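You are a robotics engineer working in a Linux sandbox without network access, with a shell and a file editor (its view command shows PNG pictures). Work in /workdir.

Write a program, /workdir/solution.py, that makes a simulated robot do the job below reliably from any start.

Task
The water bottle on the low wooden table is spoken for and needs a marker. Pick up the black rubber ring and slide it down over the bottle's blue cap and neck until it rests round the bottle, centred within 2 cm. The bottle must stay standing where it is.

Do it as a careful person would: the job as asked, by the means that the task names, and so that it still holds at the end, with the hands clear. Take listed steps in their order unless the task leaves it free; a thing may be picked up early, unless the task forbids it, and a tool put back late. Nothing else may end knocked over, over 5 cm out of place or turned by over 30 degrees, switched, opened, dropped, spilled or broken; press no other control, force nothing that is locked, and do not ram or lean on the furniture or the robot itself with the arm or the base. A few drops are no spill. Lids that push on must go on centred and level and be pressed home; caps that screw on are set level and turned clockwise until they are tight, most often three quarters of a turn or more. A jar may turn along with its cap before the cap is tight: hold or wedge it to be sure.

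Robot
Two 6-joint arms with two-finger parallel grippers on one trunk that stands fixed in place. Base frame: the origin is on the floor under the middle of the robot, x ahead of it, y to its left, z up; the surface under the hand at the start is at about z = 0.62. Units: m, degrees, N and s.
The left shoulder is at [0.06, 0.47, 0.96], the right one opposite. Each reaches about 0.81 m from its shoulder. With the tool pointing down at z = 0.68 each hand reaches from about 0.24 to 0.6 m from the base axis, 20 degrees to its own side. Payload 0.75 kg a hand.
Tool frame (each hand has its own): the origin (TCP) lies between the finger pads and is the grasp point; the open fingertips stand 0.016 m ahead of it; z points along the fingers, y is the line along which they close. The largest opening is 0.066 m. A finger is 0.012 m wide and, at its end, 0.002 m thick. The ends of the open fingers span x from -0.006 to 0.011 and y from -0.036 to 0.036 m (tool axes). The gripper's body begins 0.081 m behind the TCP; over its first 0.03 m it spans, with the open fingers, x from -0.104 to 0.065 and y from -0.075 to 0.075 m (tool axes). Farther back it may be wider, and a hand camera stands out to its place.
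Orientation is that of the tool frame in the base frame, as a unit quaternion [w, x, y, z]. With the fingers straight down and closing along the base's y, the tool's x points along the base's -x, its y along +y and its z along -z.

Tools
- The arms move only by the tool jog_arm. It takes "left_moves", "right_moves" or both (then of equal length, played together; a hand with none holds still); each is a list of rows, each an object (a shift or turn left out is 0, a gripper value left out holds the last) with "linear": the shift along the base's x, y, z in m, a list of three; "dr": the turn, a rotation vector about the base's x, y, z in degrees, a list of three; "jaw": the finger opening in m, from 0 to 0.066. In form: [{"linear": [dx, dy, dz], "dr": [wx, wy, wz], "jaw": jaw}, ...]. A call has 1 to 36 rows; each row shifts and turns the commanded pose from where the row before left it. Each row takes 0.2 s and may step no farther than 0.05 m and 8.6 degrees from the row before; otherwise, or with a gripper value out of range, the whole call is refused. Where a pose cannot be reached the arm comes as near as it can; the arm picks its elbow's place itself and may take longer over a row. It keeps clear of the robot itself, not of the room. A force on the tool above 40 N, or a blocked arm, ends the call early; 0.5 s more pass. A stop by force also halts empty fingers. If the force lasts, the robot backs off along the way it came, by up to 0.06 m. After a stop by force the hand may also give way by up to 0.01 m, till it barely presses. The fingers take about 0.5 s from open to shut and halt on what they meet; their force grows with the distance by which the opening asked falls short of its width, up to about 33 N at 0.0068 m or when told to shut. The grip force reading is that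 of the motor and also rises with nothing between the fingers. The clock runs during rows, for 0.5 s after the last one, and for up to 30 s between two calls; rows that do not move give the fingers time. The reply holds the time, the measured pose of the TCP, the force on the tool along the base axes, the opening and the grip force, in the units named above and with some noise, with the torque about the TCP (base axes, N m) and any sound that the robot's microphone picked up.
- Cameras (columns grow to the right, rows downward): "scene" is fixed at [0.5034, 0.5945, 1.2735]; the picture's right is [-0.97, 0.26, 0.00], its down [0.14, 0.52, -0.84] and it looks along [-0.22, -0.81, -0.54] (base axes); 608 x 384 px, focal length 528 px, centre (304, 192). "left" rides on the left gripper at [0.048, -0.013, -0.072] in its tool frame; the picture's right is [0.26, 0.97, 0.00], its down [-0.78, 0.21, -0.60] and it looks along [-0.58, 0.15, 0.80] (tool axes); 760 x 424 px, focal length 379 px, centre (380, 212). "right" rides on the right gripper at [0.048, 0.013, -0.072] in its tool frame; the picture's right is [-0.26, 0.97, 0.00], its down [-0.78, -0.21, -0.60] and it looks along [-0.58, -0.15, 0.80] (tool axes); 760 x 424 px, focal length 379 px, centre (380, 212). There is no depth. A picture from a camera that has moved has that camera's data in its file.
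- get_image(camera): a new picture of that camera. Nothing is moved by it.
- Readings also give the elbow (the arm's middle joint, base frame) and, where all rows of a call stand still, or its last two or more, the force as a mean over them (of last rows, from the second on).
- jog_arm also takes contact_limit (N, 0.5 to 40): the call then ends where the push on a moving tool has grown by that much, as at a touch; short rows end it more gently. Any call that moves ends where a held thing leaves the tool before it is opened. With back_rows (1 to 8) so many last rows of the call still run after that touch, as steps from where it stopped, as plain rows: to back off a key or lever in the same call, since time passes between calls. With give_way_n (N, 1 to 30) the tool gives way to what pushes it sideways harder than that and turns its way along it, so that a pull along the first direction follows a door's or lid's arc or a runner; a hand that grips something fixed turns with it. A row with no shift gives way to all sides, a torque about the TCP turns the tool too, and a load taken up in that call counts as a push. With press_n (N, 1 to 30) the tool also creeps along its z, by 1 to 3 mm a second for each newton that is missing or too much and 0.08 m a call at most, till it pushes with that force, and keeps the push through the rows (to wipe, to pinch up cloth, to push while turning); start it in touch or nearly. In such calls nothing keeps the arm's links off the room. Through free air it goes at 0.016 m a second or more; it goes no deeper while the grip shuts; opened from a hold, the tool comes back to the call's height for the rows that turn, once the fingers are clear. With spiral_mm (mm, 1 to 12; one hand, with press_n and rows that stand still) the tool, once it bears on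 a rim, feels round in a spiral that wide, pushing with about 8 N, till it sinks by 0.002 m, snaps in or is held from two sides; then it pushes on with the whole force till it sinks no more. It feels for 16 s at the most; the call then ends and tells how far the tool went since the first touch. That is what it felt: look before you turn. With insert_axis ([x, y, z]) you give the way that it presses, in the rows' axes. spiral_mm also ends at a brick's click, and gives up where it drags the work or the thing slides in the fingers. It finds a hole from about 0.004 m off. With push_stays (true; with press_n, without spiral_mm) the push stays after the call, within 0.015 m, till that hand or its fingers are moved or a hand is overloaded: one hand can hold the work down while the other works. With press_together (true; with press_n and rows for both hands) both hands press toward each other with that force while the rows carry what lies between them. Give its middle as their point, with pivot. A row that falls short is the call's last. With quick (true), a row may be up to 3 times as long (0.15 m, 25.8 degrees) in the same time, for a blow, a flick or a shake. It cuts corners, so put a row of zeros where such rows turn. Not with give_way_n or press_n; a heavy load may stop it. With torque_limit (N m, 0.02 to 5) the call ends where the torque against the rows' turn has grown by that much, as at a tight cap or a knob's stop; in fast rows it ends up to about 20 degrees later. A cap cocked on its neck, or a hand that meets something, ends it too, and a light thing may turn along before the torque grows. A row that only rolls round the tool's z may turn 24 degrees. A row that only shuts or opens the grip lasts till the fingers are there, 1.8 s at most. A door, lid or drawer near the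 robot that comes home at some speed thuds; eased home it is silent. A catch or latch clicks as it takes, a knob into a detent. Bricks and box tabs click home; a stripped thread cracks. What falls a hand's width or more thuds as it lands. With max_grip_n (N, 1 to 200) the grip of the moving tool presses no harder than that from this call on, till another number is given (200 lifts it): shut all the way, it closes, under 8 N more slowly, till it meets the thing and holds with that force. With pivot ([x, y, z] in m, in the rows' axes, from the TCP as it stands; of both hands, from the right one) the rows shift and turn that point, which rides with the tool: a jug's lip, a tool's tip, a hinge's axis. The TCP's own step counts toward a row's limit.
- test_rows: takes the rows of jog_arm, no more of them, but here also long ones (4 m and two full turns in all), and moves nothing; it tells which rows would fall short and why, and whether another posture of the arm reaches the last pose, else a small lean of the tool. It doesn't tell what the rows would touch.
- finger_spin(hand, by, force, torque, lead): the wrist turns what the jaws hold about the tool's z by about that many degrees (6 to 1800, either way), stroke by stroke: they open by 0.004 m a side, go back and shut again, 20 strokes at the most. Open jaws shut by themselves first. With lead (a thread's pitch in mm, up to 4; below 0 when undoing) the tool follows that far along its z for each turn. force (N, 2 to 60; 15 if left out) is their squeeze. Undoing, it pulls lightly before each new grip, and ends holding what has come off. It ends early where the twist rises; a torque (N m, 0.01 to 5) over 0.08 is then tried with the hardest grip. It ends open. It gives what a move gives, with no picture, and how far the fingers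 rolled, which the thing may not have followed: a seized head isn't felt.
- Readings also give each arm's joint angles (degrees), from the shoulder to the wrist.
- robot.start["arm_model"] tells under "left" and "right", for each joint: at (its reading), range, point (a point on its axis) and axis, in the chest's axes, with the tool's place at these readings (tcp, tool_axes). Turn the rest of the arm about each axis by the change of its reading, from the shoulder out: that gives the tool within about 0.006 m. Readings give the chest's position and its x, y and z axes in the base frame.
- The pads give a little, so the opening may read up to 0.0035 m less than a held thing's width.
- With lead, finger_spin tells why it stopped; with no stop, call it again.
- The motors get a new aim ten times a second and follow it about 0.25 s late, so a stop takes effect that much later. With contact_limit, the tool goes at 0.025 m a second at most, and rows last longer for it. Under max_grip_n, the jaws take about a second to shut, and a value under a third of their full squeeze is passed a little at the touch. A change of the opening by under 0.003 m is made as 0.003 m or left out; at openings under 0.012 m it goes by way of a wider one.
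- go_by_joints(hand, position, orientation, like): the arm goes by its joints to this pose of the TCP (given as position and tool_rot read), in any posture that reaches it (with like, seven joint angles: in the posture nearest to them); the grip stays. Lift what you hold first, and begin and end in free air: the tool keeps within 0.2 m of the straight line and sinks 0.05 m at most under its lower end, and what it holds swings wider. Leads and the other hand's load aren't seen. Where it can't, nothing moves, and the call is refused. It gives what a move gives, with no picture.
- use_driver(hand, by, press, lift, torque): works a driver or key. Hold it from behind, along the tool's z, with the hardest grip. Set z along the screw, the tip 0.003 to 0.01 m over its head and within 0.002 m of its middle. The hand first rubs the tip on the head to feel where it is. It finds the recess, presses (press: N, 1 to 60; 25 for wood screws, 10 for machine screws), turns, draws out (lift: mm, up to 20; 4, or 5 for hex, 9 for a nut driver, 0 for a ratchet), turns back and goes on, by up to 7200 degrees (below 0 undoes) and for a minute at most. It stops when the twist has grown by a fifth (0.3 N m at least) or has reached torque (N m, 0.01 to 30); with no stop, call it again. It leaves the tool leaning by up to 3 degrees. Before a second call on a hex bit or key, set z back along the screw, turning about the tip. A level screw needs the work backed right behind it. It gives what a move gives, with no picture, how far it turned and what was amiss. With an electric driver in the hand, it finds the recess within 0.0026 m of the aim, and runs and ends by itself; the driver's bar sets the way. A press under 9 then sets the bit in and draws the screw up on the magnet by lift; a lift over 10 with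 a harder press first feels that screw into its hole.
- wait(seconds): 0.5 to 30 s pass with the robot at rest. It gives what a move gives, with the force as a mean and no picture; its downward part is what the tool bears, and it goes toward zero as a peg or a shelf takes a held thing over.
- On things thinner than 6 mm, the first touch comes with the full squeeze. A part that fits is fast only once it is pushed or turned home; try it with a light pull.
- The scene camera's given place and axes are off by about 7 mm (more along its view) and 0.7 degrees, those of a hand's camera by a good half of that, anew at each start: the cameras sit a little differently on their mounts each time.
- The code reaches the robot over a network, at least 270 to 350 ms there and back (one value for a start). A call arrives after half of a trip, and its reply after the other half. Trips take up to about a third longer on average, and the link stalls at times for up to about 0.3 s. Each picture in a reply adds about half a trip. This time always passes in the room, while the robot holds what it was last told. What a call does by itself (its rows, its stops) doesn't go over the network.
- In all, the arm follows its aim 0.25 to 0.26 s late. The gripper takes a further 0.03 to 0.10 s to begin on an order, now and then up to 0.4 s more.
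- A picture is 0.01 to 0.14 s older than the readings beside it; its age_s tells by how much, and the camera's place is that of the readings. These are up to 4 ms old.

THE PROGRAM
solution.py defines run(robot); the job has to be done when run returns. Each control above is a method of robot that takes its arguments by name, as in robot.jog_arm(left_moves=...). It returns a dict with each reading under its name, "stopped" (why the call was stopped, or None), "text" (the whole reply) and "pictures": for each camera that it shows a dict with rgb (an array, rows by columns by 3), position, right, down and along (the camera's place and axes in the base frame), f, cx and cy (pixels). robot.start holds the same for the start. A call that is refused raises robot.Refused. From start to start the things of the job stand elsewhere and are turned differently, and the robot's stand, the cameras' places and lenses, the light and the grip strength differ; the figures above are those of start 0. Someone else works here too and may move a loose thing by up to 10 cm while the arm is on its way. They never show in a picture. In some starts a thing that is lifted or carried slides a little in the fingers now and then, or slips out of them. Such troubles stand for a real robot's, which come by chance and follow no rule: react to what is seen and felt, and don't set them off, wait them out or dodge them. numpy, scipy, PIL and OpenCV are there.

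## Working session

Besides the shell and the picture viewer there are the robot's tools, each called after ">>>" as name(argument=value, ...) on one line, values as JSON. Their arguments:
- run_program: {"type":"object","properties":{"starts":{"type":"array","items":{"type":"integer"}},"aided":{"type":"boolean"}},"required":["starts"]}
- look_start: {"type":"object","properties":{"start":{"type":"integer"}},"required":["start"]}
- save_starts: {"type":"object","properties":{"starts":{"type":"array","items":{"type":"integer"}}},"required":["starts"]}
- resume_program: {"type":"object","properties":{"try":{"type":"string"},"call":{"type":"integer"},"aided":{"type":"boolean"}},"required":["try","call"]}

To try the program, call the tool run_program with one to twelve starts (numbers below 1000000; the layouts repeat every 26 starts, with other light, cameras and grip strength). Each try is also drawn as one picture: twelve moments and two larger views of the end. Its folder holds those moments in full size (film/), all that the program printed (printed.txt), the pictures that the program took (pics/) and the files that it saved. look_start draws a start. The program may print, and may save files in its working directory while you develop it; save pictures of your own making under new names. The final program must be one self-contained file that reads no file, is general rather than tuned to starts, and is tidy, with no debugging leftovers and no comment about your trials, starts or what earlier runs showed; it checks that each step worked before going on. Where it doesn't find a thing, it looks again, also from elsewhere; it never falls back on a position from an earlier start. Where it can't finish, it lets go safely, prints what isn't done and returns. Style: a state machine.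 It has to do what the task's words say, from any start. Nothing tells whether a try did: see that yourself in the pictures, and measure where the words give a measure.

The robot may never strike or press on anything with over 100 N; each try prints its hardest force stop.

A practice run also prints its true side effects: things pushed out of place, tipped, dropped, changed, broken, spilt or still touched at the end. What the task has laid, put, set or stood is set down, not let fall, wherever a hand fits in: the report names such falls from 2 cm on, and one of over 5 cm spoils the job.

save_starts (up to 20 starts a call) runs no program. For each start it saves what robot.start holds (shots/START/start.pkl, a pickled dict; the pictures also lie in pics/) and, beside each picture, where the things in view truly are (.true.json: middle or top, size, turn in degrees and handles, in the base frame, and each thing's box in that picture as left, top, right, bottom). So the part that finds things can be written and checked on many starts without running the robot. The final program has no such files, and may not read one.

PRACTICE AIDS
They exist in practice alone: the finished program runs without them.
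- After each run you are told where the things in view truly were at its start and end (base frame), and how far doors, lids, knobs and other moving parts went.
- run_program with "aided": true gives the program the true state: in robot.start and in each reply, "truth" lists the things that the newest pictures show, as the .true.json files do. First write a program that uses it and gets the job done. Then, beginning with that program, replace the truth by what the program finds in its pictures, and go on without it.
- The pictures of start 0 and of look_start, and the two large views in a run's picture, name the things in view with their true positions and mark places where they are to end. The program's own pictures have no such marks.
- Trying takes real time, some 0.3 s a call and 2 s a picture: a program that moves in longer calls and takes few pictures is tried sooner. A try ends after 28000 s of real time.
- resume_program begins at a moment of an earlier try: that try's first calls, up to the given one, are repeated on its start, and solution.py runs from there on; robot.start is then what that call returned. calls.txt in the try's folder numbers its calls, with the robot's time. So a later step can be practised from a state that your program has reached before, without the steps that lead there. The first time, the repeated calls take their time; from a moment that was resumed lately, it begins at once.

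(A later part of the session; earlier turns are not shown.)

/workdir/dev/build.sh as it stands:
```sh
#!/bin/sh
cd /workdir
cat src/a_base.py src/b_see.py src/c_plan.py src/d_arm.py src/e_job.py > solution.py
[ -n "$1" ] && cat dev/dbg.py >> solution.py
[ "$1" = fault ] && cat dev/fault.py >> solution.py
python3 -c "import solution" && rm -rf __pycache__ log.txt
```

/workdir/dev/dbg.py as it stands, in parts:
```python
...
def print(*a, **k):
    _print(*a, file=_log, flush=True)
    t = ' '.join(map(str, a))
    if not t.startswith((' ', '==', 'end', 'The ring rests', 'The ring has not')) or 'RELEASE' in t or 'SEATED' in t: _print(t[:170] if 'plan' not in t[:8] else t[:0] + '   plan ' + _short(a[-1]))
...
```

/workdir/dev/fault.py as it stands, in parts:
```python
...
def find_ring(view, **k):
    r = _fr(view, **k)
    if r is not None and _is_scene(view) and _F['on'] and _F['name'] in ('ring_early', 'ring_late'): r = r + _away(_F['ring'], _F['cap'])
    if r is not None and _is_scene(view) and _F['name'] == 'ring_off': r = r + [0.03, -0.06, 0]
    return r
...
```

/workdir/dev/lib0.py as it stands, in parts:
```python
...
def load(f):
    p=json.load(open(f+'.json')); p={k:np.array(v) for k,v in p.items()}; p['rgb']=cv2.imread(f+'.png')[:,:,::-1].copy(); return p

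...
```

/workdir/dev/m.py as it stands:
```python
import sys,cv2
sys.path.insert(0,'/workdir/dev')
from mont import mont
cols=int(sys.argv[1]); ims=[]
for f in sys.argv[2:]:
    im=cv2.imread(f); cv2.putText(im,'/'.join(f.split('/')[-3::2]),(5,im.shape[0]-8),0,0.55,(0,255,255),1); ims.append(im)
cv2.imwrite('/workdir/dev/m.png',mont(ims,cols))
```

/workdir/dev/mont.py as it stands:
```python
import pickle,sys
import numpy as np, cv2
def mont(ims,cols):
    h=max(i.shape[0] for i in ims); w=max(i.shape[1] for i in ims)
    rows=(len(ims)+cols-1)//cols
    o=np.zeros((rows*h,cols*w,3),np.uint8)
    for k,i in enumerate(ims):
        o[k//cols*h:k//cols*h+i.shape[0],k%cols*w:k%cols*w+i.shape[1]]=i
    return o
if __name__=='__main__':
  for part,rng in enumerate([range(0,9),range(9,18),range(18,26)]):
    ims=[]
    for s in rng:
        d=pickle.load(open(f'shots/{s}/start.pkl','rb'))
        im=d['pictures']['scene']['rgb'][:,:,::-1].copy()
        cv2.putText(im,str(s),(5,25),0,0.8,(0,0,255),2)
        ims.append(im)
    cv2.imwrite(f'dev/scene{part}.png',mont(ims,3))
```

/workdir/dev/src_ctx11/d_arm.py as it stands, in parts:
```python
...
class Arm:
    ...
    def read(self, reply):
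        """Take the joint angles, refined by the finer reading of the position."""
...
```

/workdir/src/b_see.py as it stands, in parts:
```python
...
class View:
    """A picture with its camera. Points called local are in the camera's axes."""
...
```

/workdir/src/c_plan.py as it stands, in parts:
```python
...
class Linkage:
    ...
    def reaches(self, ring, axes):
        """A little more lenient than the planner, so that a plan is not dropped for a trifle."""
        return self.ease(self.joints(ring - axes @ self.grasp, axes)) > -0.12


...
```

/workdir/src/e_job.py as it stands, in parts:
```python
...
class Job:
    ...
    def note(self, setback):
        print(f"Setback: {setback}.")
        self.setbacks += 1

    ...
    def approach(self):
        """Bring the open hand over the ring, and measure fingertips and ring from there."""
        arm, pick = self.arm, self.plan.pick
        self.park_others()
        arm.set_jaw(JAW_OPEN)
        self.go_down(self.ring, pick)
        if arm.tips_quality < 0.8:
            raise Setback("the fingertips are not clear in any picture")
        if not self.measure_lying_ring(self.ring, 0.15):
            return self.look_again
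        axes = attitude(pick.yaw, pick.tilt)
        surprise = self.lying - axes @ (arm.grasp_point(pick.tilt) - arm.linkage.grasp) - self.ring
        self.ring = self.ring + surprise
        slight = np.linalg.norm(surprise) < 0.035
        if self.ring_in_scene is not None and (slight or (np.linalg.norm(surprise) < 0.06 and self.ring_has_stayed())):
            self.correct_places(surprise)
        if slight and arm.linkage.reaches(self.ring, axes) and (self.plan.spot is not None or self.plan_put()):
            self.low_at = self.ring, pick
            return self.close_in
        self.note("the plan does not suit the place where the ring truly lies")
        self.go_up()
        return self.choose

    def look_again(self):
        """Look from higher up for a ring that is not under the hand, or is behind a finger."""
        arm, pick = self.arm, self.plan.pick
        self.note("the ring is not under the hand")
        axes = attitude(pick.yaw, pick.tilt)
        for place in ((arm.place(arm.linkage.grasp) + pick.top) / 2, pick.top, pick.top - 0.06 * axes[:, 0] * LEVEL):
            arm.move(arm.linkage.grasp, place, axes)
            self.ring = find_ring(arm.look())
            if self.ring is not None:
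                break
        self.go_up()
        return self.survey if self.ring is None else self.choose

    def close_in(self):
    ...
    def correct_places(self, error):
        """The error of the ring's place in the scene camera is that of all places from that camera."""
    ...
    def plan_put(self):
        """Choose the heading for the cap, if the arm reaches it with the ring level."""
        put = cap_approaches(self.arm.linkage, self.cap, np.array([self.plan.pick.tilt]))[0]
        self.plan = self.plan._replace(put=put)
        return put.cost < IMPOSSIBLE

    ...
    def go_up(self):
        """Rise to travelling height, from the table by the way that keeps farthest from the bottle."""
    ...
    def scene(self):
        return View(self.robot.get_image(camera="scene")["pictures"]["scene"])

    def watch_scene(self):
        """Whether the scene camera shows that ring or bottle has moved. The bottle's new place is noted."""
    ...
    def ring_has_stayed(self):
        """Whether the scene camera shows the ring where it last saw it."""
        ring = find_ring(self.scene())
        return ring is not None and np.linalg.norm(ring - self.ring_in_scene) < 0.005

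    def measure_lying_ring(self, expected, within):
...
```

View /workdir/runs/136_start2086/film.png

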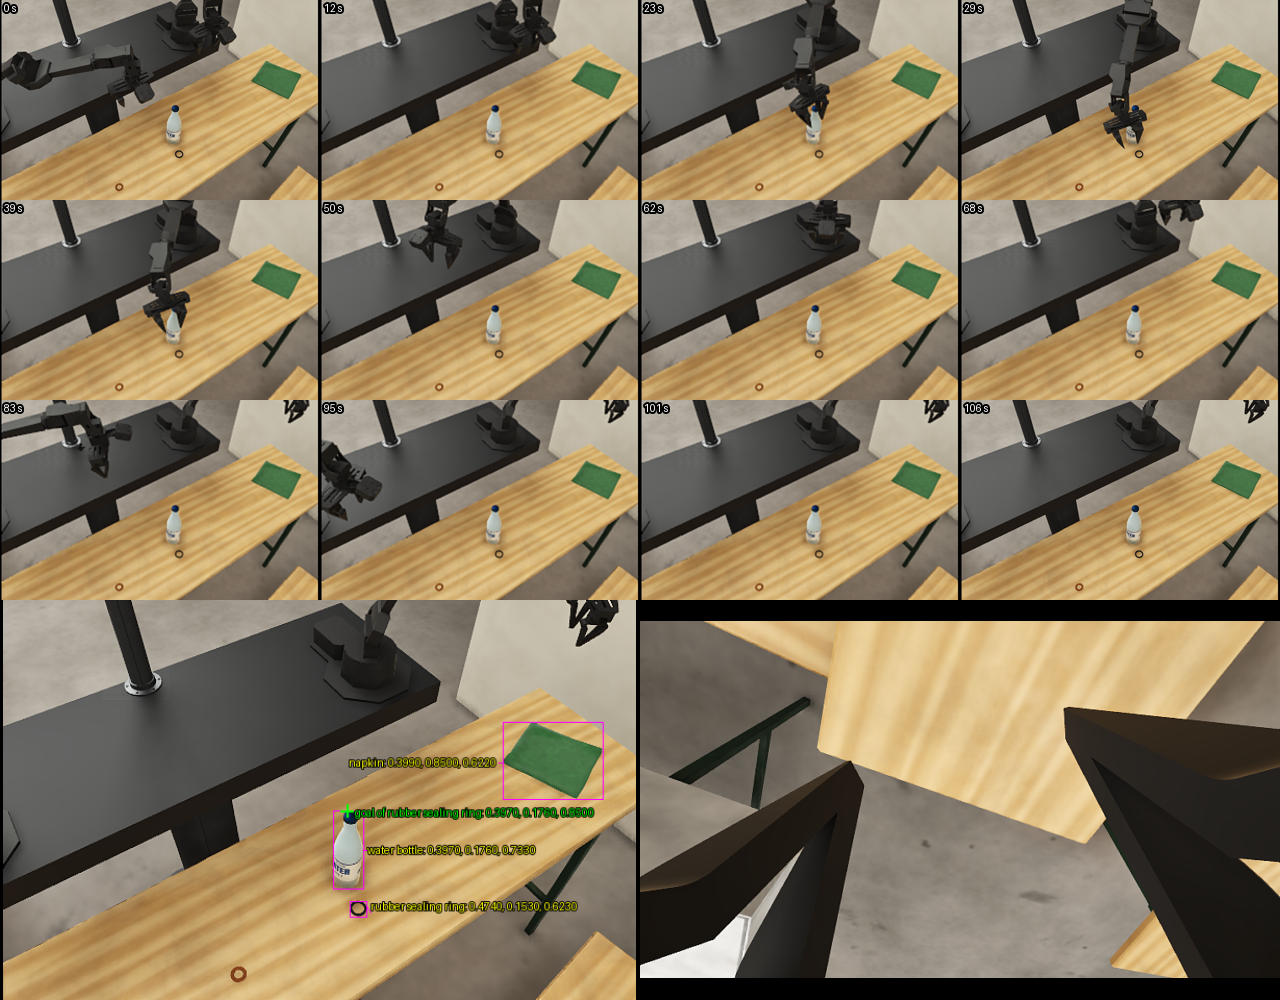

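```bash
cd /workdir && ls runs/136_start2099/pics | head -30 && python3 - <<'EOF'
import json,glob,numpy as np,sys
from PIL import Image
src=''.join(open(f'src/{n}.py').read() for n in ['a_base','b_see'])
exec(src)
for f in sorted(glob.glob('runs/136_start2099/pics/*scene.png'))[:9]:
    j=json.load(open(f[:-4]+'.json')) if __import__('os').path.exists(f[:-4]+'.json') else j
    try:
        p=dict(j); p['rgb']=np.array(Image.open(f).convert('RGB'))
        print(f, find_ring(View(p)))
    except Exception as e: print(f, e, list(j))
EOF
```

```text
000_left.json
000_left.png
000_right.json
000_right.png
000_scene.json
000_scene.png
001_scene.json
001_scene.png
007_scene.json
007_scene.png
009_scene.json
009_scene.png
011_scene.json
011_scene.png
012_right.json
012_right.png
013_scene.json
013_scene.png
014_scene.json
014_scene.png
019_scene.json
019_scene.png
021_scene.json
021_scene.png
023_scene.json
023_scene.png
024_right.json
024_right.png
028_right.json
028_right.png
runs/136_start2099/pics/000_scene.png [ 0.4245 -0.0345  0.6225]
runs/136_start2099/pics/001_scene.png [ 0.4245 -0.0345  0.6225]
runs/136_start2099/pics/007_scene.png [ 0.426  -0.0345  0.6225]
runs/136_start2099/pics/009_scene.png [ 0.4245 -0.0345  0.6225]
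runs/136_start2099/pics/011_scene.png None
runs/136_start2099/pics/013_scene.png None
runs/136_start2099/pics/014_scene.png None
runs/136_start2099/pics/019_scene.png [ 0.4245 -0.0345  0.6225]
runs/136_start2099/pics/021_scene.png [ 0.4245 -0.0345  0.6225]
```

```bash
cd /workdir && python3 - <<'EOF'
p='src/e_job.py'
s=open(p).read()
old=s[s.index("        slight = np.linalg.norm(surprise) < 0.035"):s.index("    def look_again")]
new='''        slight = np.linalg.norm(surprise) < 0.035
        if slight and self.ring_in_scene is not None:
            self.correct_places(surprise)
        if slight and arm.linkage.reaches(self.ring, axes) and (self.plan.spot is not None or self.plan_put()):
            self.low_at = self.ring, pick
            return self.close_in
        self.note("the plan does not suit the place where the ring truly lies")
        self.go_up()
        if not slight and self.ring_has_stayed():
            self.correct_places(surprise)
        return self.choose

'''
s=s.replace(old,new)
s=s.replace('''        return self.survey if self.ring is None else self.choose
''','''        return self.survey if self.ring is None or self.watch_scene() else self.choose
''')
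s=s.replace('''        ring = find_ring(self.scene())
        return ring is not None and np.linalg.norm(ring - self.ring_in_scene) < 0.005
''','''        now, before = find_ring(self.scene()), self.ring_in_scene
        return now is not None and before is not None and np.linalg.norm(now - before) < 0.005
''')
open(p,'w').write(s)
EOF
awk 'length>120' src/*.py; sed -n '/def approach/,/def close_in/p' src/e_job.py
```

```text
    def approach(self):
        """Bring the open hand over the ring, and measure fingertips and ring from there."""
        arm, pick = self.arm, self.plan.pick
        self.park_others()
        arm.set_jaw(JAW_OPEN)
        self.go_down(self.ring, pick)
        if arm.tips_quality < 0.8:
            raise Setback("the fingertips are not clear in any picture")
        if not self.measure_lying_ring(self.ring, 0.15):
            return self.look_again
        axes = attitude(pick.yaw, pick.tilt)
        surprise = self.lying - axes @ (arm.grasp_point(pick.tilt) - arm.linkage.grasp) - self.ring
        self.ring = self.ring + surprise
        slight = np.linalg.norm(surprise) < 0.035
        if slight and self.ring_in_scene is not None:
            self.correct_places(surprise)
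        if slight and arm.linkage.reaches(self.ring, axes) and (self.plan.spot is not None or self.plan_put()):
            self.low_at = self.ring, pick
            return self.close_in
        self.note("the plan does not suit the place where the ring truly lies")
        self.go_up()
        if not slight and self.ring_has_stayed():
            self.correct_places(surprise)
        return self.choose

    def look_again(self):
        """Look from higher up for a ring that is not under the hand, or is behind a finger."""
        arm, pick = self.arm, self.plan.pick
        self.note("the ring is not under the hand")
        axes = attitude(pick.yaw, pick.tilt)
        for place in ((arm.place(arm.linkage.grasp) + pick.top) / 2, pick.top, pick.top - 0.06 * axes[:, 0] * LEVEL):
            arm.move(arm.linkage.grasp, place, axes)
            self.ring = find_ring(arm.look())
            if self.ring is not None:
                break
        self.go_up()
        return self.survey if self.ring is None or self.watch_scene() else self.choose

    def close_in(self):
```

```bash
cd /workdir && python3 - <<'EOF'
p='src/e_job.py'
s=open(p).read()
s=s.replace("        if not slight and self.ring_has_stayed():","        if not slight and np.linalg.norm(surprise) < 0.06 and self.ring_has_stayed():")
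open(p,'w').write(s)
EOF
sh dev/build.sh dev && echo ok
```

```text
ok
```

>>> run_program(starts=[2086,2099,3010], aided=true)

```text
start 2086: the program ran to its end; ended at 107 s after 59 calls; force stops 0; side effects: none; picture: runs/137_start2086/film.png
truly, at the start (base frame, m): rubber sealing ring middle [0.474, 0.153, 0.623], turned 143.0 degrees; water bottle middle [0.397, 0.176, 0.733], turned 6.0 degrees; copper washer middle [0.46, -0.129, 0.622], turned 90.0 degrees
truly, at the end (base frame, m): rubber sealing ring middle [0.401, 0.175, 0.846], turned 80.0 degrees; water bottle middle [0.397, 0.176, 0.733], turned 6.0 degrees; napkin middle [0.399, 0.85, 0.622], its own corners [[0.529, 0.789, 0.621], [0.527, 0.795, 0.622], [0.521, 0.791, 0.623], [0.519, 0.787, 0.624]], 26% lying open
   RELEASE miss [0.06 0.05 3.  ] checks 1 protr 2.4 op 0.0063 # 52
   SEATED skew 28 [-3.8   1.42  2.24] q 0.79  ring[0.401, 0.175, 0.846] t29 bot[0.397, 0.176] t0

start 2099: the program ran to its end; ended at 182 s after 110 calls; force stops 0; side effects: none; picture: runs/137_start2099/film.png
truly, at the start (base frame, m): rubber sealing ring middle [0.439, -0.006, 0.623], turned 52.0 degrees; water bottle middle [0.343, 0.124, 0.733], turned -100.0 degrees
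truly, at the end (base frame, m): rubber sealing ring middle [0.342, 0.124, 0.849], turned 69.0 degrees; water bottle middle [0.343, 0.124, 0.733], turned -100.0 degrees; napkin middle [0.349, 1.0, 0.622], its own corners [[0.479, 0.939, 0.621], [0.477, 0.945, 0.622], [0.471, 0.941, 0.623], [0.469, 0.937, 0.624]], 26% lying open
Setback: the plan does not suit the place where the ring truly lies.
   RELEASE miss [ 0.13 -0.21  2.75] checks 2 protr 1.8 op 0.0055 # 101
   SEATED skew 2 [-0.38 -0.27 -1.74] q 0.79  ring[0.342, 0.124, 0.849] t1 bot[0.343, 0.124] t0

start 3010: the program ran to its end; ended at 203 s after 104 calls; force stops 0; side effects: none; picture: runs/137_start3010/film.png
truly, at the start (base frame, m): rubber sealing ring middle [0.288, 0.015, 0.623], turned -98.0 degrees; water bottle middle [0.499, 0.095, 0.733], turned 108.0 degrees
truly, at the end (base frame, m): rubber sealing ring middle [0.498, 0.095, 0.849], turned -9.0 degrees; water bottle middle [0.499, 0.095, 0.733], turned 108.0 degrees
Setback: the ring is not under the hand.
Setback: the plan does not suit the place where the ring truly lies.
   RELEASE miss [-0.27 -0.11  3.14] checks 1 protr 1.5 op 0.006 # 97
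   SEATED skew 4 [ 0.48 -0.97 -0.39] q 0.84  ring[0.498, 0.095, 0.849] t4 bot[0.499, 0.095] t0
```

```bash
cd /workdir && ls -lt dev | head -80; grep -E "JOLT|RELEASE|SEATED" runs/137_start2086/log.txt; cat dev/rel2.py
```

```text
total 15720
-rw-r--r-- 1 agent agent     741 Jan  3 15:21 cs.py
-rw-r--r-- 1 agent agent  889060 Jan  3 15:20 m.png
-rw-r--r-- 1 agent agent    3063 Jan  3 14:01 fault.py
-rw-r--r-- 1 agent agent    5358 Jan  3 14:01 dbg.py
-rw-r--r-- 1 agent agent   64151 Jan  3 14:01 solution_134.py
-rw-r--r-- 1 agent agent    1212 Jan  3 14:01 tscore.py
-rw-r--r-- 1 agent agent    1523 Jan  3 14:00 tedge.py
-rw-r--r-- 1 agent agent     762 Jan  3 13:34 tseat.py
-rw-r--r-- 1 agent agent    1070 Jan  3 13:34 dirs.py
-rw-r--r-- 1 agent agent     462 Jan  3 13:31 v6.txt
-rw-r--r-- 1 agent agent     851 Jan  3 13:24 rs.py
-rw-r--r-- 1 agent agent    1587 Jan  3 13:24 ov.py
drwxr-xr-x 2 agent agent    4096 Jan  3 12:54 src_ctx11
-rw-r--r-- 1 agent agent     712 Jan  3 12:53 push.py
-rw-r--r-- 1 agent agent     958 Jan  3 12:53 creep.py
-rw-r--r-- 1 agent agent     507 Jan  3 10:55 v1.txt
-rw-r--r-- 1 agent agent    1061 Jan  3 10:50 tyaw.py
-rw-r--r-- 1 agent agent    1360 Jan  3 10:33 rel2.py
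drwxr-xr-x 2 agent agent    4096 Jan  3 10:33 src_ctx10
-rw-r--r-- 1 agent agent     530 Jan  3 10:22 cl.py
-rw-r--r-- 1 agent agent    4951 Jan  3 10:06 dbg_squash.py
-rw-r--r-- 1 agent agent     305 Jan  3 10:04 wl.sh
-rw-r--r-- 1 agent agent    2369 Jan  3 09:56 wall.py
drwxr-xr-x 2 agent agent    4096 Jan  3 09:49 src_ctx9
-rw-r--r-- 1 agent agent    1419 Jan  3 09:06 rel.py
-rw-r--r-- 1 agent agent      33 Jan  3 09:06 v5.txt
-rw-r--r-- 1 agent agent     741 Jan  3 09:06 tkick.py
-rw-r--r-- 1 agent agent    1243 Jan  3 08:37 kick.py
-rw-r--r-- 1 agent agent       5 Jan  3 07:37 v4.txt
-rw-r--r-- 1 agent agent    1504 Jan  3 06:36 twash3.py
-rw-r--r-- 1 agent agent    2071 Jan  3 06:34 twash2.py
-rw-r--r-- 1 agent agent      30 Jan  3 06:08 v3.txt
drwxr-xr-x 2 agent agent    4096 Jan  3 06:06 src_ctx8
drwxr-xr-x 2 agent agent    4096 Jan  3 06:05 src_ctx7
drwxr-xr-x 2 agent agent    4096 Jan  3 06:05 src_ctx6
drwxr-xr-x 2 agent agent    4096 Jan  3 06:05 src_ctx5
drwxr-xr-x 2 agent agent    4096 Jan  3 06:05 src_ctx4
drwxr-xr-x 2 agent agent    4096 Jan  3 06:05 src_ctx3
drwxr-xr-x 2 agent agent    4096 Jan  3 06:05 src_ctx2
-rw-r--r-- 1 agent agent      40 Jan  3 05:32 v2.txt
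-rw-r--r-- 1 agent agent     421 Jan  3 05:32 states.txt
-rw-r--r-- 1 agent agent   13375 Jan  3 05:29 twash.txt
-rw-r--r-- 1 agent agent    1248 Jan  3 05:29 twash.py
-rw-r--r-- 1 agent agent     957 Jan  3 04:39 fault2.py
-rw-r--r-- 1 agent agent    1023 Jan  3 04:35 t_left.py
-rw-r--r-- 1 agent agent 2445350 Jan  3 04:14 m1.png
-rw-r--r-- 1 agent agent   61423 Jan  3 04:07 solution_048.py
-rw-r--r-- 1 agent agent     573 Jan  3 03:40 tstart.py
-rw-r--r-- 1 agent agent     263 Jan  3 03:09 build.sh
-rw-r--r-- 1 agent agent    1559 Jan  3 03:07 tfind3.py
-rw-r--r-- 1 agent agent    1381 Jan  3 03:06 tfind2.py
-rw-r--r-- 1 agent agent    1627 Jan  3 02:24 tlast4.py
-rw-r--r-- 1 agent agent    6913 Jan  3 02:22 last.pkl
-rw-r--r-- 1 agent agent    1734 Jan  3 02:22 tlast3.py
-rw-r--r-- 1 agent agent    2285 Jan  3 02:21 tlast2.py
-rw-r--r-- 1 agent agent    1783 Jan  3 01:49 ttips3.py
-rw-r--r-- 1 agent agent    1002 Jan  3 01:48 ttips2.py
-rw-r--r-- 1 agent agent    2173 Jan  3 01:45 ttip.py
-rw-r--r-- 1 agent agent    1816 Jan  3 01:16 tlast.py
-rw-r--r-- 1 agent agent    1582 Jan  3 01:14 tnear.py
-rw-r--r-- 1 agent agent    1140 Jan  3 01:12 t109.py
-rw-r--r-- 1 agent agent     502 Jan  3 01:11 crop.py
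-rw-r--r-- 1 agent agent    1142 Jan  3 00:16 tgrip.py
-rw-r--r-- 1 agent agent    2274 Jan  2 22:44 tcap.py
-rw-r--r-- 1 agent agent     393 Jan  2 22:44 tz.py
-rw-r--r-- 1 agent agent    3244 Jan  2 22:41 tell.py
-rw-r--r-- 1 agent agent    1184 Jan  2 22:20 tplan.py
-rw-r--r-- 1 agent agent 1222549 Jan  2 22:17 z.png
-rw-r--r-- 1 agent agent    1363 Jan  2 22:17 tring.py
-rw-r--r-- 1 agent agent    1275 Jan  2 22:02 tpark.py
-rw-r--r-- 1 agent agent    1815 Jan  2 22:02 tlook.py
-rw-r--r-- 1 agent agent     734 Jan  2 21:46 ttips.py
-rw-r--r-- 1 agent agent 2195176 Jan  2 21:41 m4.png
-rw-r--r-- 1 agent agent    1695 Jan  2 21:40 tsq.py
-rw-r--r-- 1 agent agent     566 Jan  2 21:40 pic.py
-rw-r--r-- 1 agent agent    1435 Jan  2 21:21 e15.py
-rwxr-xr-x 1 agent agent     188 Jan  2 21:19 lg.sh
-rw-r--r-- 1 agent agent     552 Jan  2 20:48 e14.py
-rw-r--r-- 1 agent agent    2495 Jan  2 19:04 e13.py
   RELEASE miss [0.06 0.05 3.  ] checks 1 protr 2.4 op 0.0063 # 52
   JOLT [ 0.02 -0.14  0.01] miss [-0.01  0.08 -3.  ]
   SEATED skew 28 [-3.8   1.42  2.24] q 0.79  ring[0.401, 0.175, 0.846] t29 bot[0.397, 0.176] t0
import sys,glob,base64,subprocess
subprocess.run('sh dev/build.sh dev; rm -f log.txt',shell=True)
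blobs={f:base64.b64encode(open(f,'rb').read()).decode() for f in sys.argv[2:]}
open('solution.py','a').write(f'''
import base64
BLOBS={blobs!r}
def run(robot):
    global GRIP_FORCE
    def dist(b):
        d=pickle.loads(base64.b64decode(b)); s=d['_arm']['side']; L=Linkage.__new__(Linkage); vars(L).update(d['_link'])
        return np.linalg.norm(L.pose(d['_arm']['q'])[0]-robot.start[s+'_position'])
    k=min(BLOBS,key=lambda k:dist(BLOBS[k])); j=restore(robot,base64.b64decode(BLOBS[k])); a=j.arm
    def say(t=''):
        v=a.look(); f=fit_ring(v,last[0],a.hidden(v),(8,4,2),Stiffness(tilts=2,depth=1000)); last[0]=f
        _print(t,f'op {{a.opening*1000:.1f}} F {{SPY.last[a.side+"_grasp_force"]}} hand',(a.place(j.held_at)-seat)@H*1000,'ring',(v.base(f.centre)-seat)@H*1000,'n',np.degrees(v.axes@f.normal@H)[:2],f'q {{f.quality:.2f}}',_tr()[:32])
    last=[j.held]; H=attitude(j.plan.put.yaw,0)*[1,1,-1]
    def jaw(mm): a.set_jaw(mm/1000); say('')
    def down(d):
        z=a.place(j.held_at)[2]-d
        for _ in range(4):
            if a.place(j.held_at)[2]>z+0.0005: a.nudge(j.held_at,np.append(seat[:2],z),gain=0)
    seat=j.seat.copy()
'''+''.join('    '+l+'\n' for l in open(sys.argv[1]).read().split('\n'))+'''
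    _print('END',_tr())
''')
```

```bash
cd /workdir && ls runs/137_start2086/pics | tail -8; grep -h SEATED runs/1[23]*/log.txt | awk '{print $3}' | sort -n | uniq -c | tr '\n' ';'
```

```text
047_left.json
047_left.png
063_left.json
063_left.png
068_left.json
068_left.png
073_scene.json
073_scene.png
      1 -1.11;      1 -0.7;      1 -0.53;      1 -0.47;      1 -0.41;      1 -0.06;      4 0;      1 0.02;      2 0.03;      1 0.05;      1 0.07;      1 0.18;      1 0.21;      1 0.27;      1 0.43;      1 0.44;      1 0.54;      1 0.57;      1 0.88;      8 1;      1 1.04;      4 2;      1 2.18;      4 3;      1 4;      1 6;      1 7;      1 14;      1 26.07;      1 28;
```

```bash
cd /workdir && python3 dev/m.py 2 runs/137_start2086/pics/063_left.png runs/137_start2086/pics/068_left.png; sed -n '/== check/,$p' runs/137_start2086/log.txt | cut -c1-250
```

```text
== check #50 t=87.0  ring[0.398, 0.176, 0.852] t2 bot[0.397, 0.176] t0
   mv #51 l n1 to [405.78 184.89 850.17] err [-0.1   0.21  0.1 ] dq [ 0.03  0.   -0.02 -0.03  0.09  0.  ] load [-0.2  -0.82 -0.41  0.28  0.3  -0.11] F [-2.1, 2.3, -2.5] e1.92 op 6.3
   ring #52 [-17.93 -16.31  96.09] base [393.03 170.15 851.99] n [ 1.89 -1.1 ] q 0.77  ring[0.398, 0.176, 0.852] t2 bot[0.397, 0.176] t0
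   cap #52 [-18.66 -19.1  101.68] base [392.97 170.1  845.7 ] n [-0. -0.] q 0.00  ring[0.398, 0.176, 0.852] t2 bot[0.397, 0.176] t0
   RELEASE miss [0.06 0.05 3.  ] checks 1 protr 2.4 op 0.0063 # 52
== release #52 t=88.5  ring[0.398, 0.176, 0.852] t2 bot[0.397, 0.176] t0
   jaw (0.016,) 0.0164 0.1  ring[0.401, 0.175, 0.846] t29 bot[0.397, 0.176] t0
   JOLT [ 0.02 -0.14  0.01] miss [-0.01  0.08 -3.  ]
== verify #53 t=91.4  ring[0.401, 0.175, 0.846] t29 bot[0.397, 0.176] t0
   mv #54 l n1 to [408.07 182.8  863.32] err [-0.38  0.41 -3.99] dq [ 0.06  0.63 -0.2  -0.12  0.22  0.1 ] load [-0.22 -1.45 -0.21  0.37  0.08 -0.21] F [-1.0, 1.4, -9.1] e1.91 op 16.4
   jaw (0.066,) 0.0657 0.0  ring[0.401, 0.175, 0.846] t29 bot[0.397, 0.176] t0
   SEATED skew 28 [-3.8   1.42  2.24] q 0.79  ring[0.401, 0.175, 0.846] t29 bot[0.397, 0.176] t0
The ring rests on the cap, 4 mm off the bottle's axis and 28 degrees off level.
The ring has not gone down the neck: its hole is narrower than the cap.
== withdraw #56 t=95.4  ring[0.401, 0.175, 0.846] t29 bot[0.397, 0.176] t0
   mv #57 l n5 to [407.96 183.62 899.98] err [-1.39  1.49 -0.03] dq [ 0.02 -0.32  0.55  0.03 -0.12 -0.02] load [-0.27 -0.8  -0.68  0.35  0.32 -0.31] F [-1.5, 0.4, -9.2] e1.79 op 65.7
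   mv #58 l n26 to [331.44 838.05 969.8 ] err [ 1.43 -2.03 -0.19] dq [-0.33 -0.33  0.54  0.09 -0.46 -0.03] load [ 0.05 -0.47 -1.22  0.33  0.77 -0.17] F [-10.4, -16.9, -5.4] e1.81 op 65.7
end 59 106.8  ring[0.401, 0.175, 0.846] t29 bot[0.397, 0.176] t0
```

View /workdir/dev/m.png

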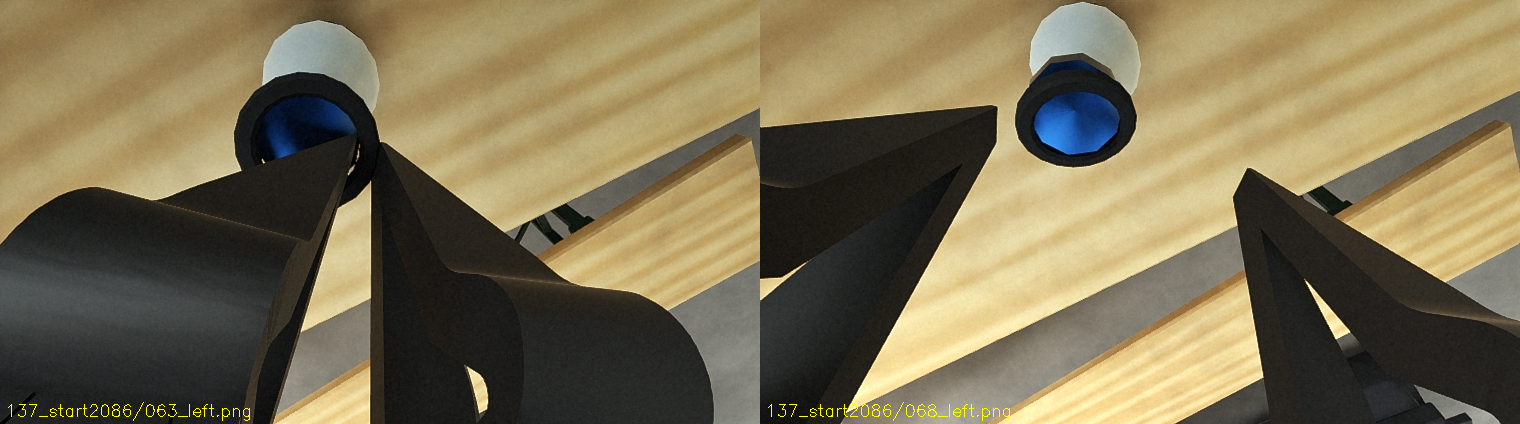

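```bash
cd /workdir && sh dev/build.sh && echo built && wc -l solution.py && awk 'length>120' solution.py | wc -l && grep -nE "truth|open\(|pickle|SPY|TODO|debug|start [0-9]" solution.py; python3 - <<'EOF'
import ast,re
s=open('/workdir/solution.py').read()
t=ast.parse(s)
names=set()
for n in ast.walk(t):
    if isinstance(n,(ast.FunctionDef,ast.ClassDef)): names.add(n.name)
    if isinstance(n,ast.Name) and isinstance(n.ctx,ast.Store): names.add(n.id)
    if isinstance(n,ast.Attribute) and isinstance(n.ctx,ast.Store): names.add(n.attr)
print([n for n in names if len(re.findall(r'\b'+n+r'\b',s))<2])
print(re.findall(r'\n{4,}',s))
EOF
cp solution.py dev/solution_138.py; md5sum solution.py
```

```text
built
1285 solution.py
0
[]
[]
37ca9d0657ce4d45679404f26101bc44  solution.py
```

>>> run_program(starts=[3012,3013,3014,3015,3016,3017,3018,3019,3020,3021,3022,3023])

```text
start 3012: the program ran to its end; ended at 155 s after 84 calls; force stops 0; side effects: none; picture: runs/138_start3012/film.png
truly, at the start (base frame, m): rubber sealing ring middle [0.38, 0.047, 0.623], turned -119.0 degrees; water bottle middle [0.474, 0.005, 0.733], turned 8.0 degrees; copper washer middle [0.446, 0.3, 0.622], turned -90.0 degrees
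truly, at the end (base frame, m): rubber sealing ring middle [0.474, 0.005, 0.849], turned 162.0 degrees; water bottle middle [0.474, 0.005, 0.733], turned 8.0 degrees; napkin middle [0.351, -0.8, 0.622], its own corners [[0.221, -0.739, 0.621], [0.223, -0.745, 0.622], [0.229, -0.741, 0.623], [0.231, -0.737, 0.624]], 26% lying open
The ring rests on the cap, 0 mm off the bottle's axis and 1 degrees off level.
The ring has not gone down the neck: its hole is narrower than the cap.

start 3013: the program ran to its end; ended at 160 s after 103 calls; force stops 0; side effects: none; picture: runs/138_start3013/film.png
truly, at the start (base frame, m): rubber sealing ring middle [0.365, 0.075, 0.623], turned 25.0 degrees; water bottle middle [0.303, 0.319, 0.733], turned 91.0 degrees; copper washer middle [0.41, -0.051, 0.622], turned 90.0 degrees
truly, at the end (base frame, m): rubber sealing ring middle [0.303, 0.319, 0.849], turned 30.0 degrees; water bottle middle [0.303, 0.319, 0.733], turned 91.0 degrees; napkin middle [0.349, 0.9, 0.622], its own corners [[0.479, 0.839, 0.621], [0.477, 0.845, 0.622], [0.471, 0.841, 0.623], [0.469, 0.837, 0.624]], 26% lying open
The ring rests on the cap, 1 mm off the bottle's axis and 1 degrees off level.
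The ring has not gone down the neck: its hole is narrower than the cap.

start 3014: the program ran to its end; ended at 241 s after 144 calls; force stops 0; side effects: none; picture: runs/138_start3014/film.png
truly, at the start (base frame, m): rubber sealing ring middle [0.36, -0.075, 0.623], turned -37.0 degrees; water bottle middle [0.411, 0.364, 0.733], turned -16.0 degrees
truly, at the end (base frame, m): rubber sealing ring middle [0.411, 0.364, 0.849], turned 21.0 degrees; water bottle middle [0.411, 0.364, 0.733], turned -16.0 degrees
The ring rests on the cap, 0 mm off the bottle's axis and 1 degrees off level.
The ring has not gone down the neck: its hole is narrower than the cap.

start 3015: the program ran to its end; ended at 262 s after 171 calls; force stops 0; side effects: none; picture: runs/138_start3015/film.png
truly, at the start (base frame, m): rubber sealing ring middle [0.569, -0.138, 0.623], turned 132.0 degrees; water bottle middle [0.301, 0.151, 0.733], turned 45.0 degrees
truly, at the end (base frame, m): rubber sealing ring middle [0.302, 0.152, 0.849], turned 175.0 degrees; water bottle middle [0.301, 0.151, 0.733], turned 45.0 degrees; napkin middle [0.399, 0.95, 0.622], its own corners [[0.529, 0.89, 0.621], [0.527, 0.896, 0.622], [0.521, 0.891, 0.623], [0.518, 0.887, 0.624]], 26% lying open
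Setback: the cap is not where it was.
Setback: the cap is not where it was.
Setback: the cap is not where it was.
The ring rests on the cap, 1 mm off the bottle's axis and 5 degrees off level.
The ring has not gone down the neck: its hole is narrower than the cap.

start 3016: the program ran to its end; ended at 408 s after 263 calls; force stops 0; side effects: none; picture: runs/138_start3016/film.png
truly, at the start (base frame, m): rubber sealing ring middle [0.362, 0.0, 0.623], turned 124.0 degrees; water bottle middle [0.513, 0.015, 0.733], turned -29.0 degrees; copper washer middle [0.4, -0.187, 0.622], turned 45.0 degrees
truly, at the end (base frame, m): rubber sealing ring middle [0.511, 0.015, 0.849], turned 121.0 degrees; water bottle middle [0.513, 0.015, 0.733], turned -29.0 degrees
The ring rests on the cap, 1 mm off the bottle's axis and 8 degrees off level.
The ring has not gone down the neck: its hole is narrower than the cap.

start 3017: the program ran to its end; ended at 378 s after 224 calls; force stops 0; side effects: sealring on the floor; sealring was dropped, not set down; picture: runs/138_start3017/film.png
truly, at the start (base frame, m): rubber sealing ring middle [0.355, -0.058, 0.623], turned 73.0 degrees; water bottle middle [0.524, 0.057, 0.733], turned 72.0 degrees
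truly, at the end (base frame, m): water bottle middle [0.524, 0.057, 0.733], turned 72.0 degrees; napkin middle [0.549, 0.8, 0.622], its own corners [[0.679, 0.739, 0.621], [0.677, 0.745, 0.622], [0.671, 0.741, 0.623], [0.669, 0.737, 0.624]], 26% lying open
Setback: the cap is not where it was.
Setback: the left arm was stopped: stopped in row 2 (left hand): the held thing left the tool; the commanded pose is now the measured one.
Setback: the ring is not in the fingers.
Setback: the ring is not on the cap.
The ring is nowhere to be seen on the table.
Not done: the ring is not on the bottle.

start 3018: the program ran to its end; ended at 215 s after 131 calls; force stops 0; side effects: none; picture: runs/138_start3018/film.png
truly, at the start (base frame, m): rubber sealing ring middle [0.339, 0.007, 0.623], turned 46.0 degrees; water bottle middle [0.361, -0.1, 0.733], turned 115.0 degrees; copper washer middle [0.52, 0.11, 0.622], turned -135.0 degrees
truly, at the end (base frame, m): rubber sealing ring middle [0.364, -0.1, 0.847], turned 92.0 degrees; water bottle middle [0.361, -0.1, 0.733], turned 115.0 degrees
The ring rests on the cap, 3 mm off the bottle's axis and 27 degrees off level.
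The ring has not gone down the neck: its hole is narrower than the cap.

start 3019: the program ran to its end; ended at 261 s after 145 calls; force stops 0; side effects: none; picture: runs/138_start3019/film.png
truly, at the start (base frame, m): rubber sealing ring middle [0.256, -0.238, 0.623], turned -103.0 degrees; water bottle middle [0.446, 0.127, 0.733], turned 46.0 degrees; copper washer middle [0.349, -0.3, 0.622], turned 90.0 degrees
truly, at the end (base frame, m): rubber sealing ring middle [0.446, 0.127, 0.849], turned -118.0 degrees; water bottle middle [0.446, 0.127, 0.733], turned 46.0 degrees
The ring rests on the cap, 1 mm off the bottle's axis and 1 degrees off level.
The ring has not gone down the neck: its hole is narrower than the cap.

start 3020: the program ran to its end; ended at 157 s after 100 calls; force stops 0; side effects: none; picture: runs/138_start3020/film.png
truly, at the start (base frame, m): rubber sealing ring middle [0.312, 0.096, 0.623], turned -128.0 degrees; water bottle middle [0.281, 0.175, 0.733], turned 70.0 degrees; copper washer middle [0.41, -0.077, 0.622], turned 90.0 degrees
truly, at the end (base frame, m): rubber sealing ring middle [0.28, 0.175, 0.849], turned -78.0 degrees; water bottle middle [0.281, 0.175, 0.733], turned 70.0 degrees; napkin middle [0.349, 0.85, 0.622], its own corners [[0.479, 0.789, 0.621], [0.477, 0.795, 0.622], [0.471, 0.791, 0.623], [0.469, 0.787, 0.624]], 26% lying open
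The ring rests on the cap, 1 mm off the bottle's axis and 1 degrees off level.
The ring has not gone down the neck: its hole is narrower than the cap.

start 3021: the program ran to its end; ended at 464 s after 294 calls; force stops 1, the hardest at 40 N; side effects: none; picture: runs/138_start3021/film.png
truly, at the start (base frame, m): rubber sealing ring middle [0.381, -0.137, 0.623], turned -128.0 degrees; water bottle middle [0.462, 0.117, 0.733], turned 171.0 degrees; copper washer middle [0.516, -0.25, 0.622], turned 90.0 degrees
truly, at the end (base frame, m): rubber sealing ring middle [0.461, 0.117, 0.849], turned -172.0 degrees; water bottle middle [0.462, 0.117, 0.733], turned 171.0 degrees; napkin middle [0.399, 0.85, 0.622], its own corners [[0.529, 0.79, 0.621], [0.527, 0.796, 0.622], [0.521, 0.791, 0.623], [0.518, 0.787, 0.624]], 26% lying open
Setback: the left arm was stopped: stopped in row 1 (left hand): the force on the tool passed its limit at 40 N (the readings are from after the stop); the commanded pose is now the measured one.
The ring rests on the cap, 1 mm off the bottle's axis and 1 degrees off level.
The ring has not gone down the neck: its hole is narrower than the cap.

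start 3022: the program ran to its end; ended at 117 s after 66 calls; force stops 0; side effects: none; picture: runs/138_start3022/film.png
truly, at the start (base frame, m): rubber sealing ring middle [0.474, 0.153, 0.623], turned 143.0 degrees; water bottle middle [0.397, 0.176, 0.733], turned 6.0 degrees; copper washer middle [0.46, -0.129, 0.622], turned 90.0 degrees
truly, at the end (base frame, m): rubber sealing ring middle [0.397, 0.176, 0.849], turned 78.0 degrees; water bottle middle [0.397, 0.176, 0.733], turned 6.0 degrees
Setback: the plan does not suit the place where the ring truly lies.
The ring rests on the cap, 1 mm off the bottle's axis and 1 degrees off level.
The ring has not gone down the neck: its hole is narrower than the cap.

start 3023: the program ran to its end; ended at 124 s after 68 calls; force stops 0; side effects: none; picture: runs/138_start3023/film.png
truly, at the start (base frame, m): rubber sealing ring middle [0.418, 0.02, 0.623], turned -10.0 degrees; water bottle middle [0.319, 0.191, 0.733], turned -60.0 degrees; copper washer middle [0.355, -0.2, 0.622], turned 90.0 degrees
truly, at the end (base frame, m): rubber sealing ring middle [0.319, 0.19, 0.849], turned -28.0 degrees; water bottle middle [0.319, 0.191, 0.733], turned -60.0 degrees
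Setback: the plan does not suit the place where the ring truly lies.
The ring rests on the cap, 1 mm off the bottle's axis and 2 degrees off level.
The ring has not gone down the neck: its hole is narrower than the cap.
```

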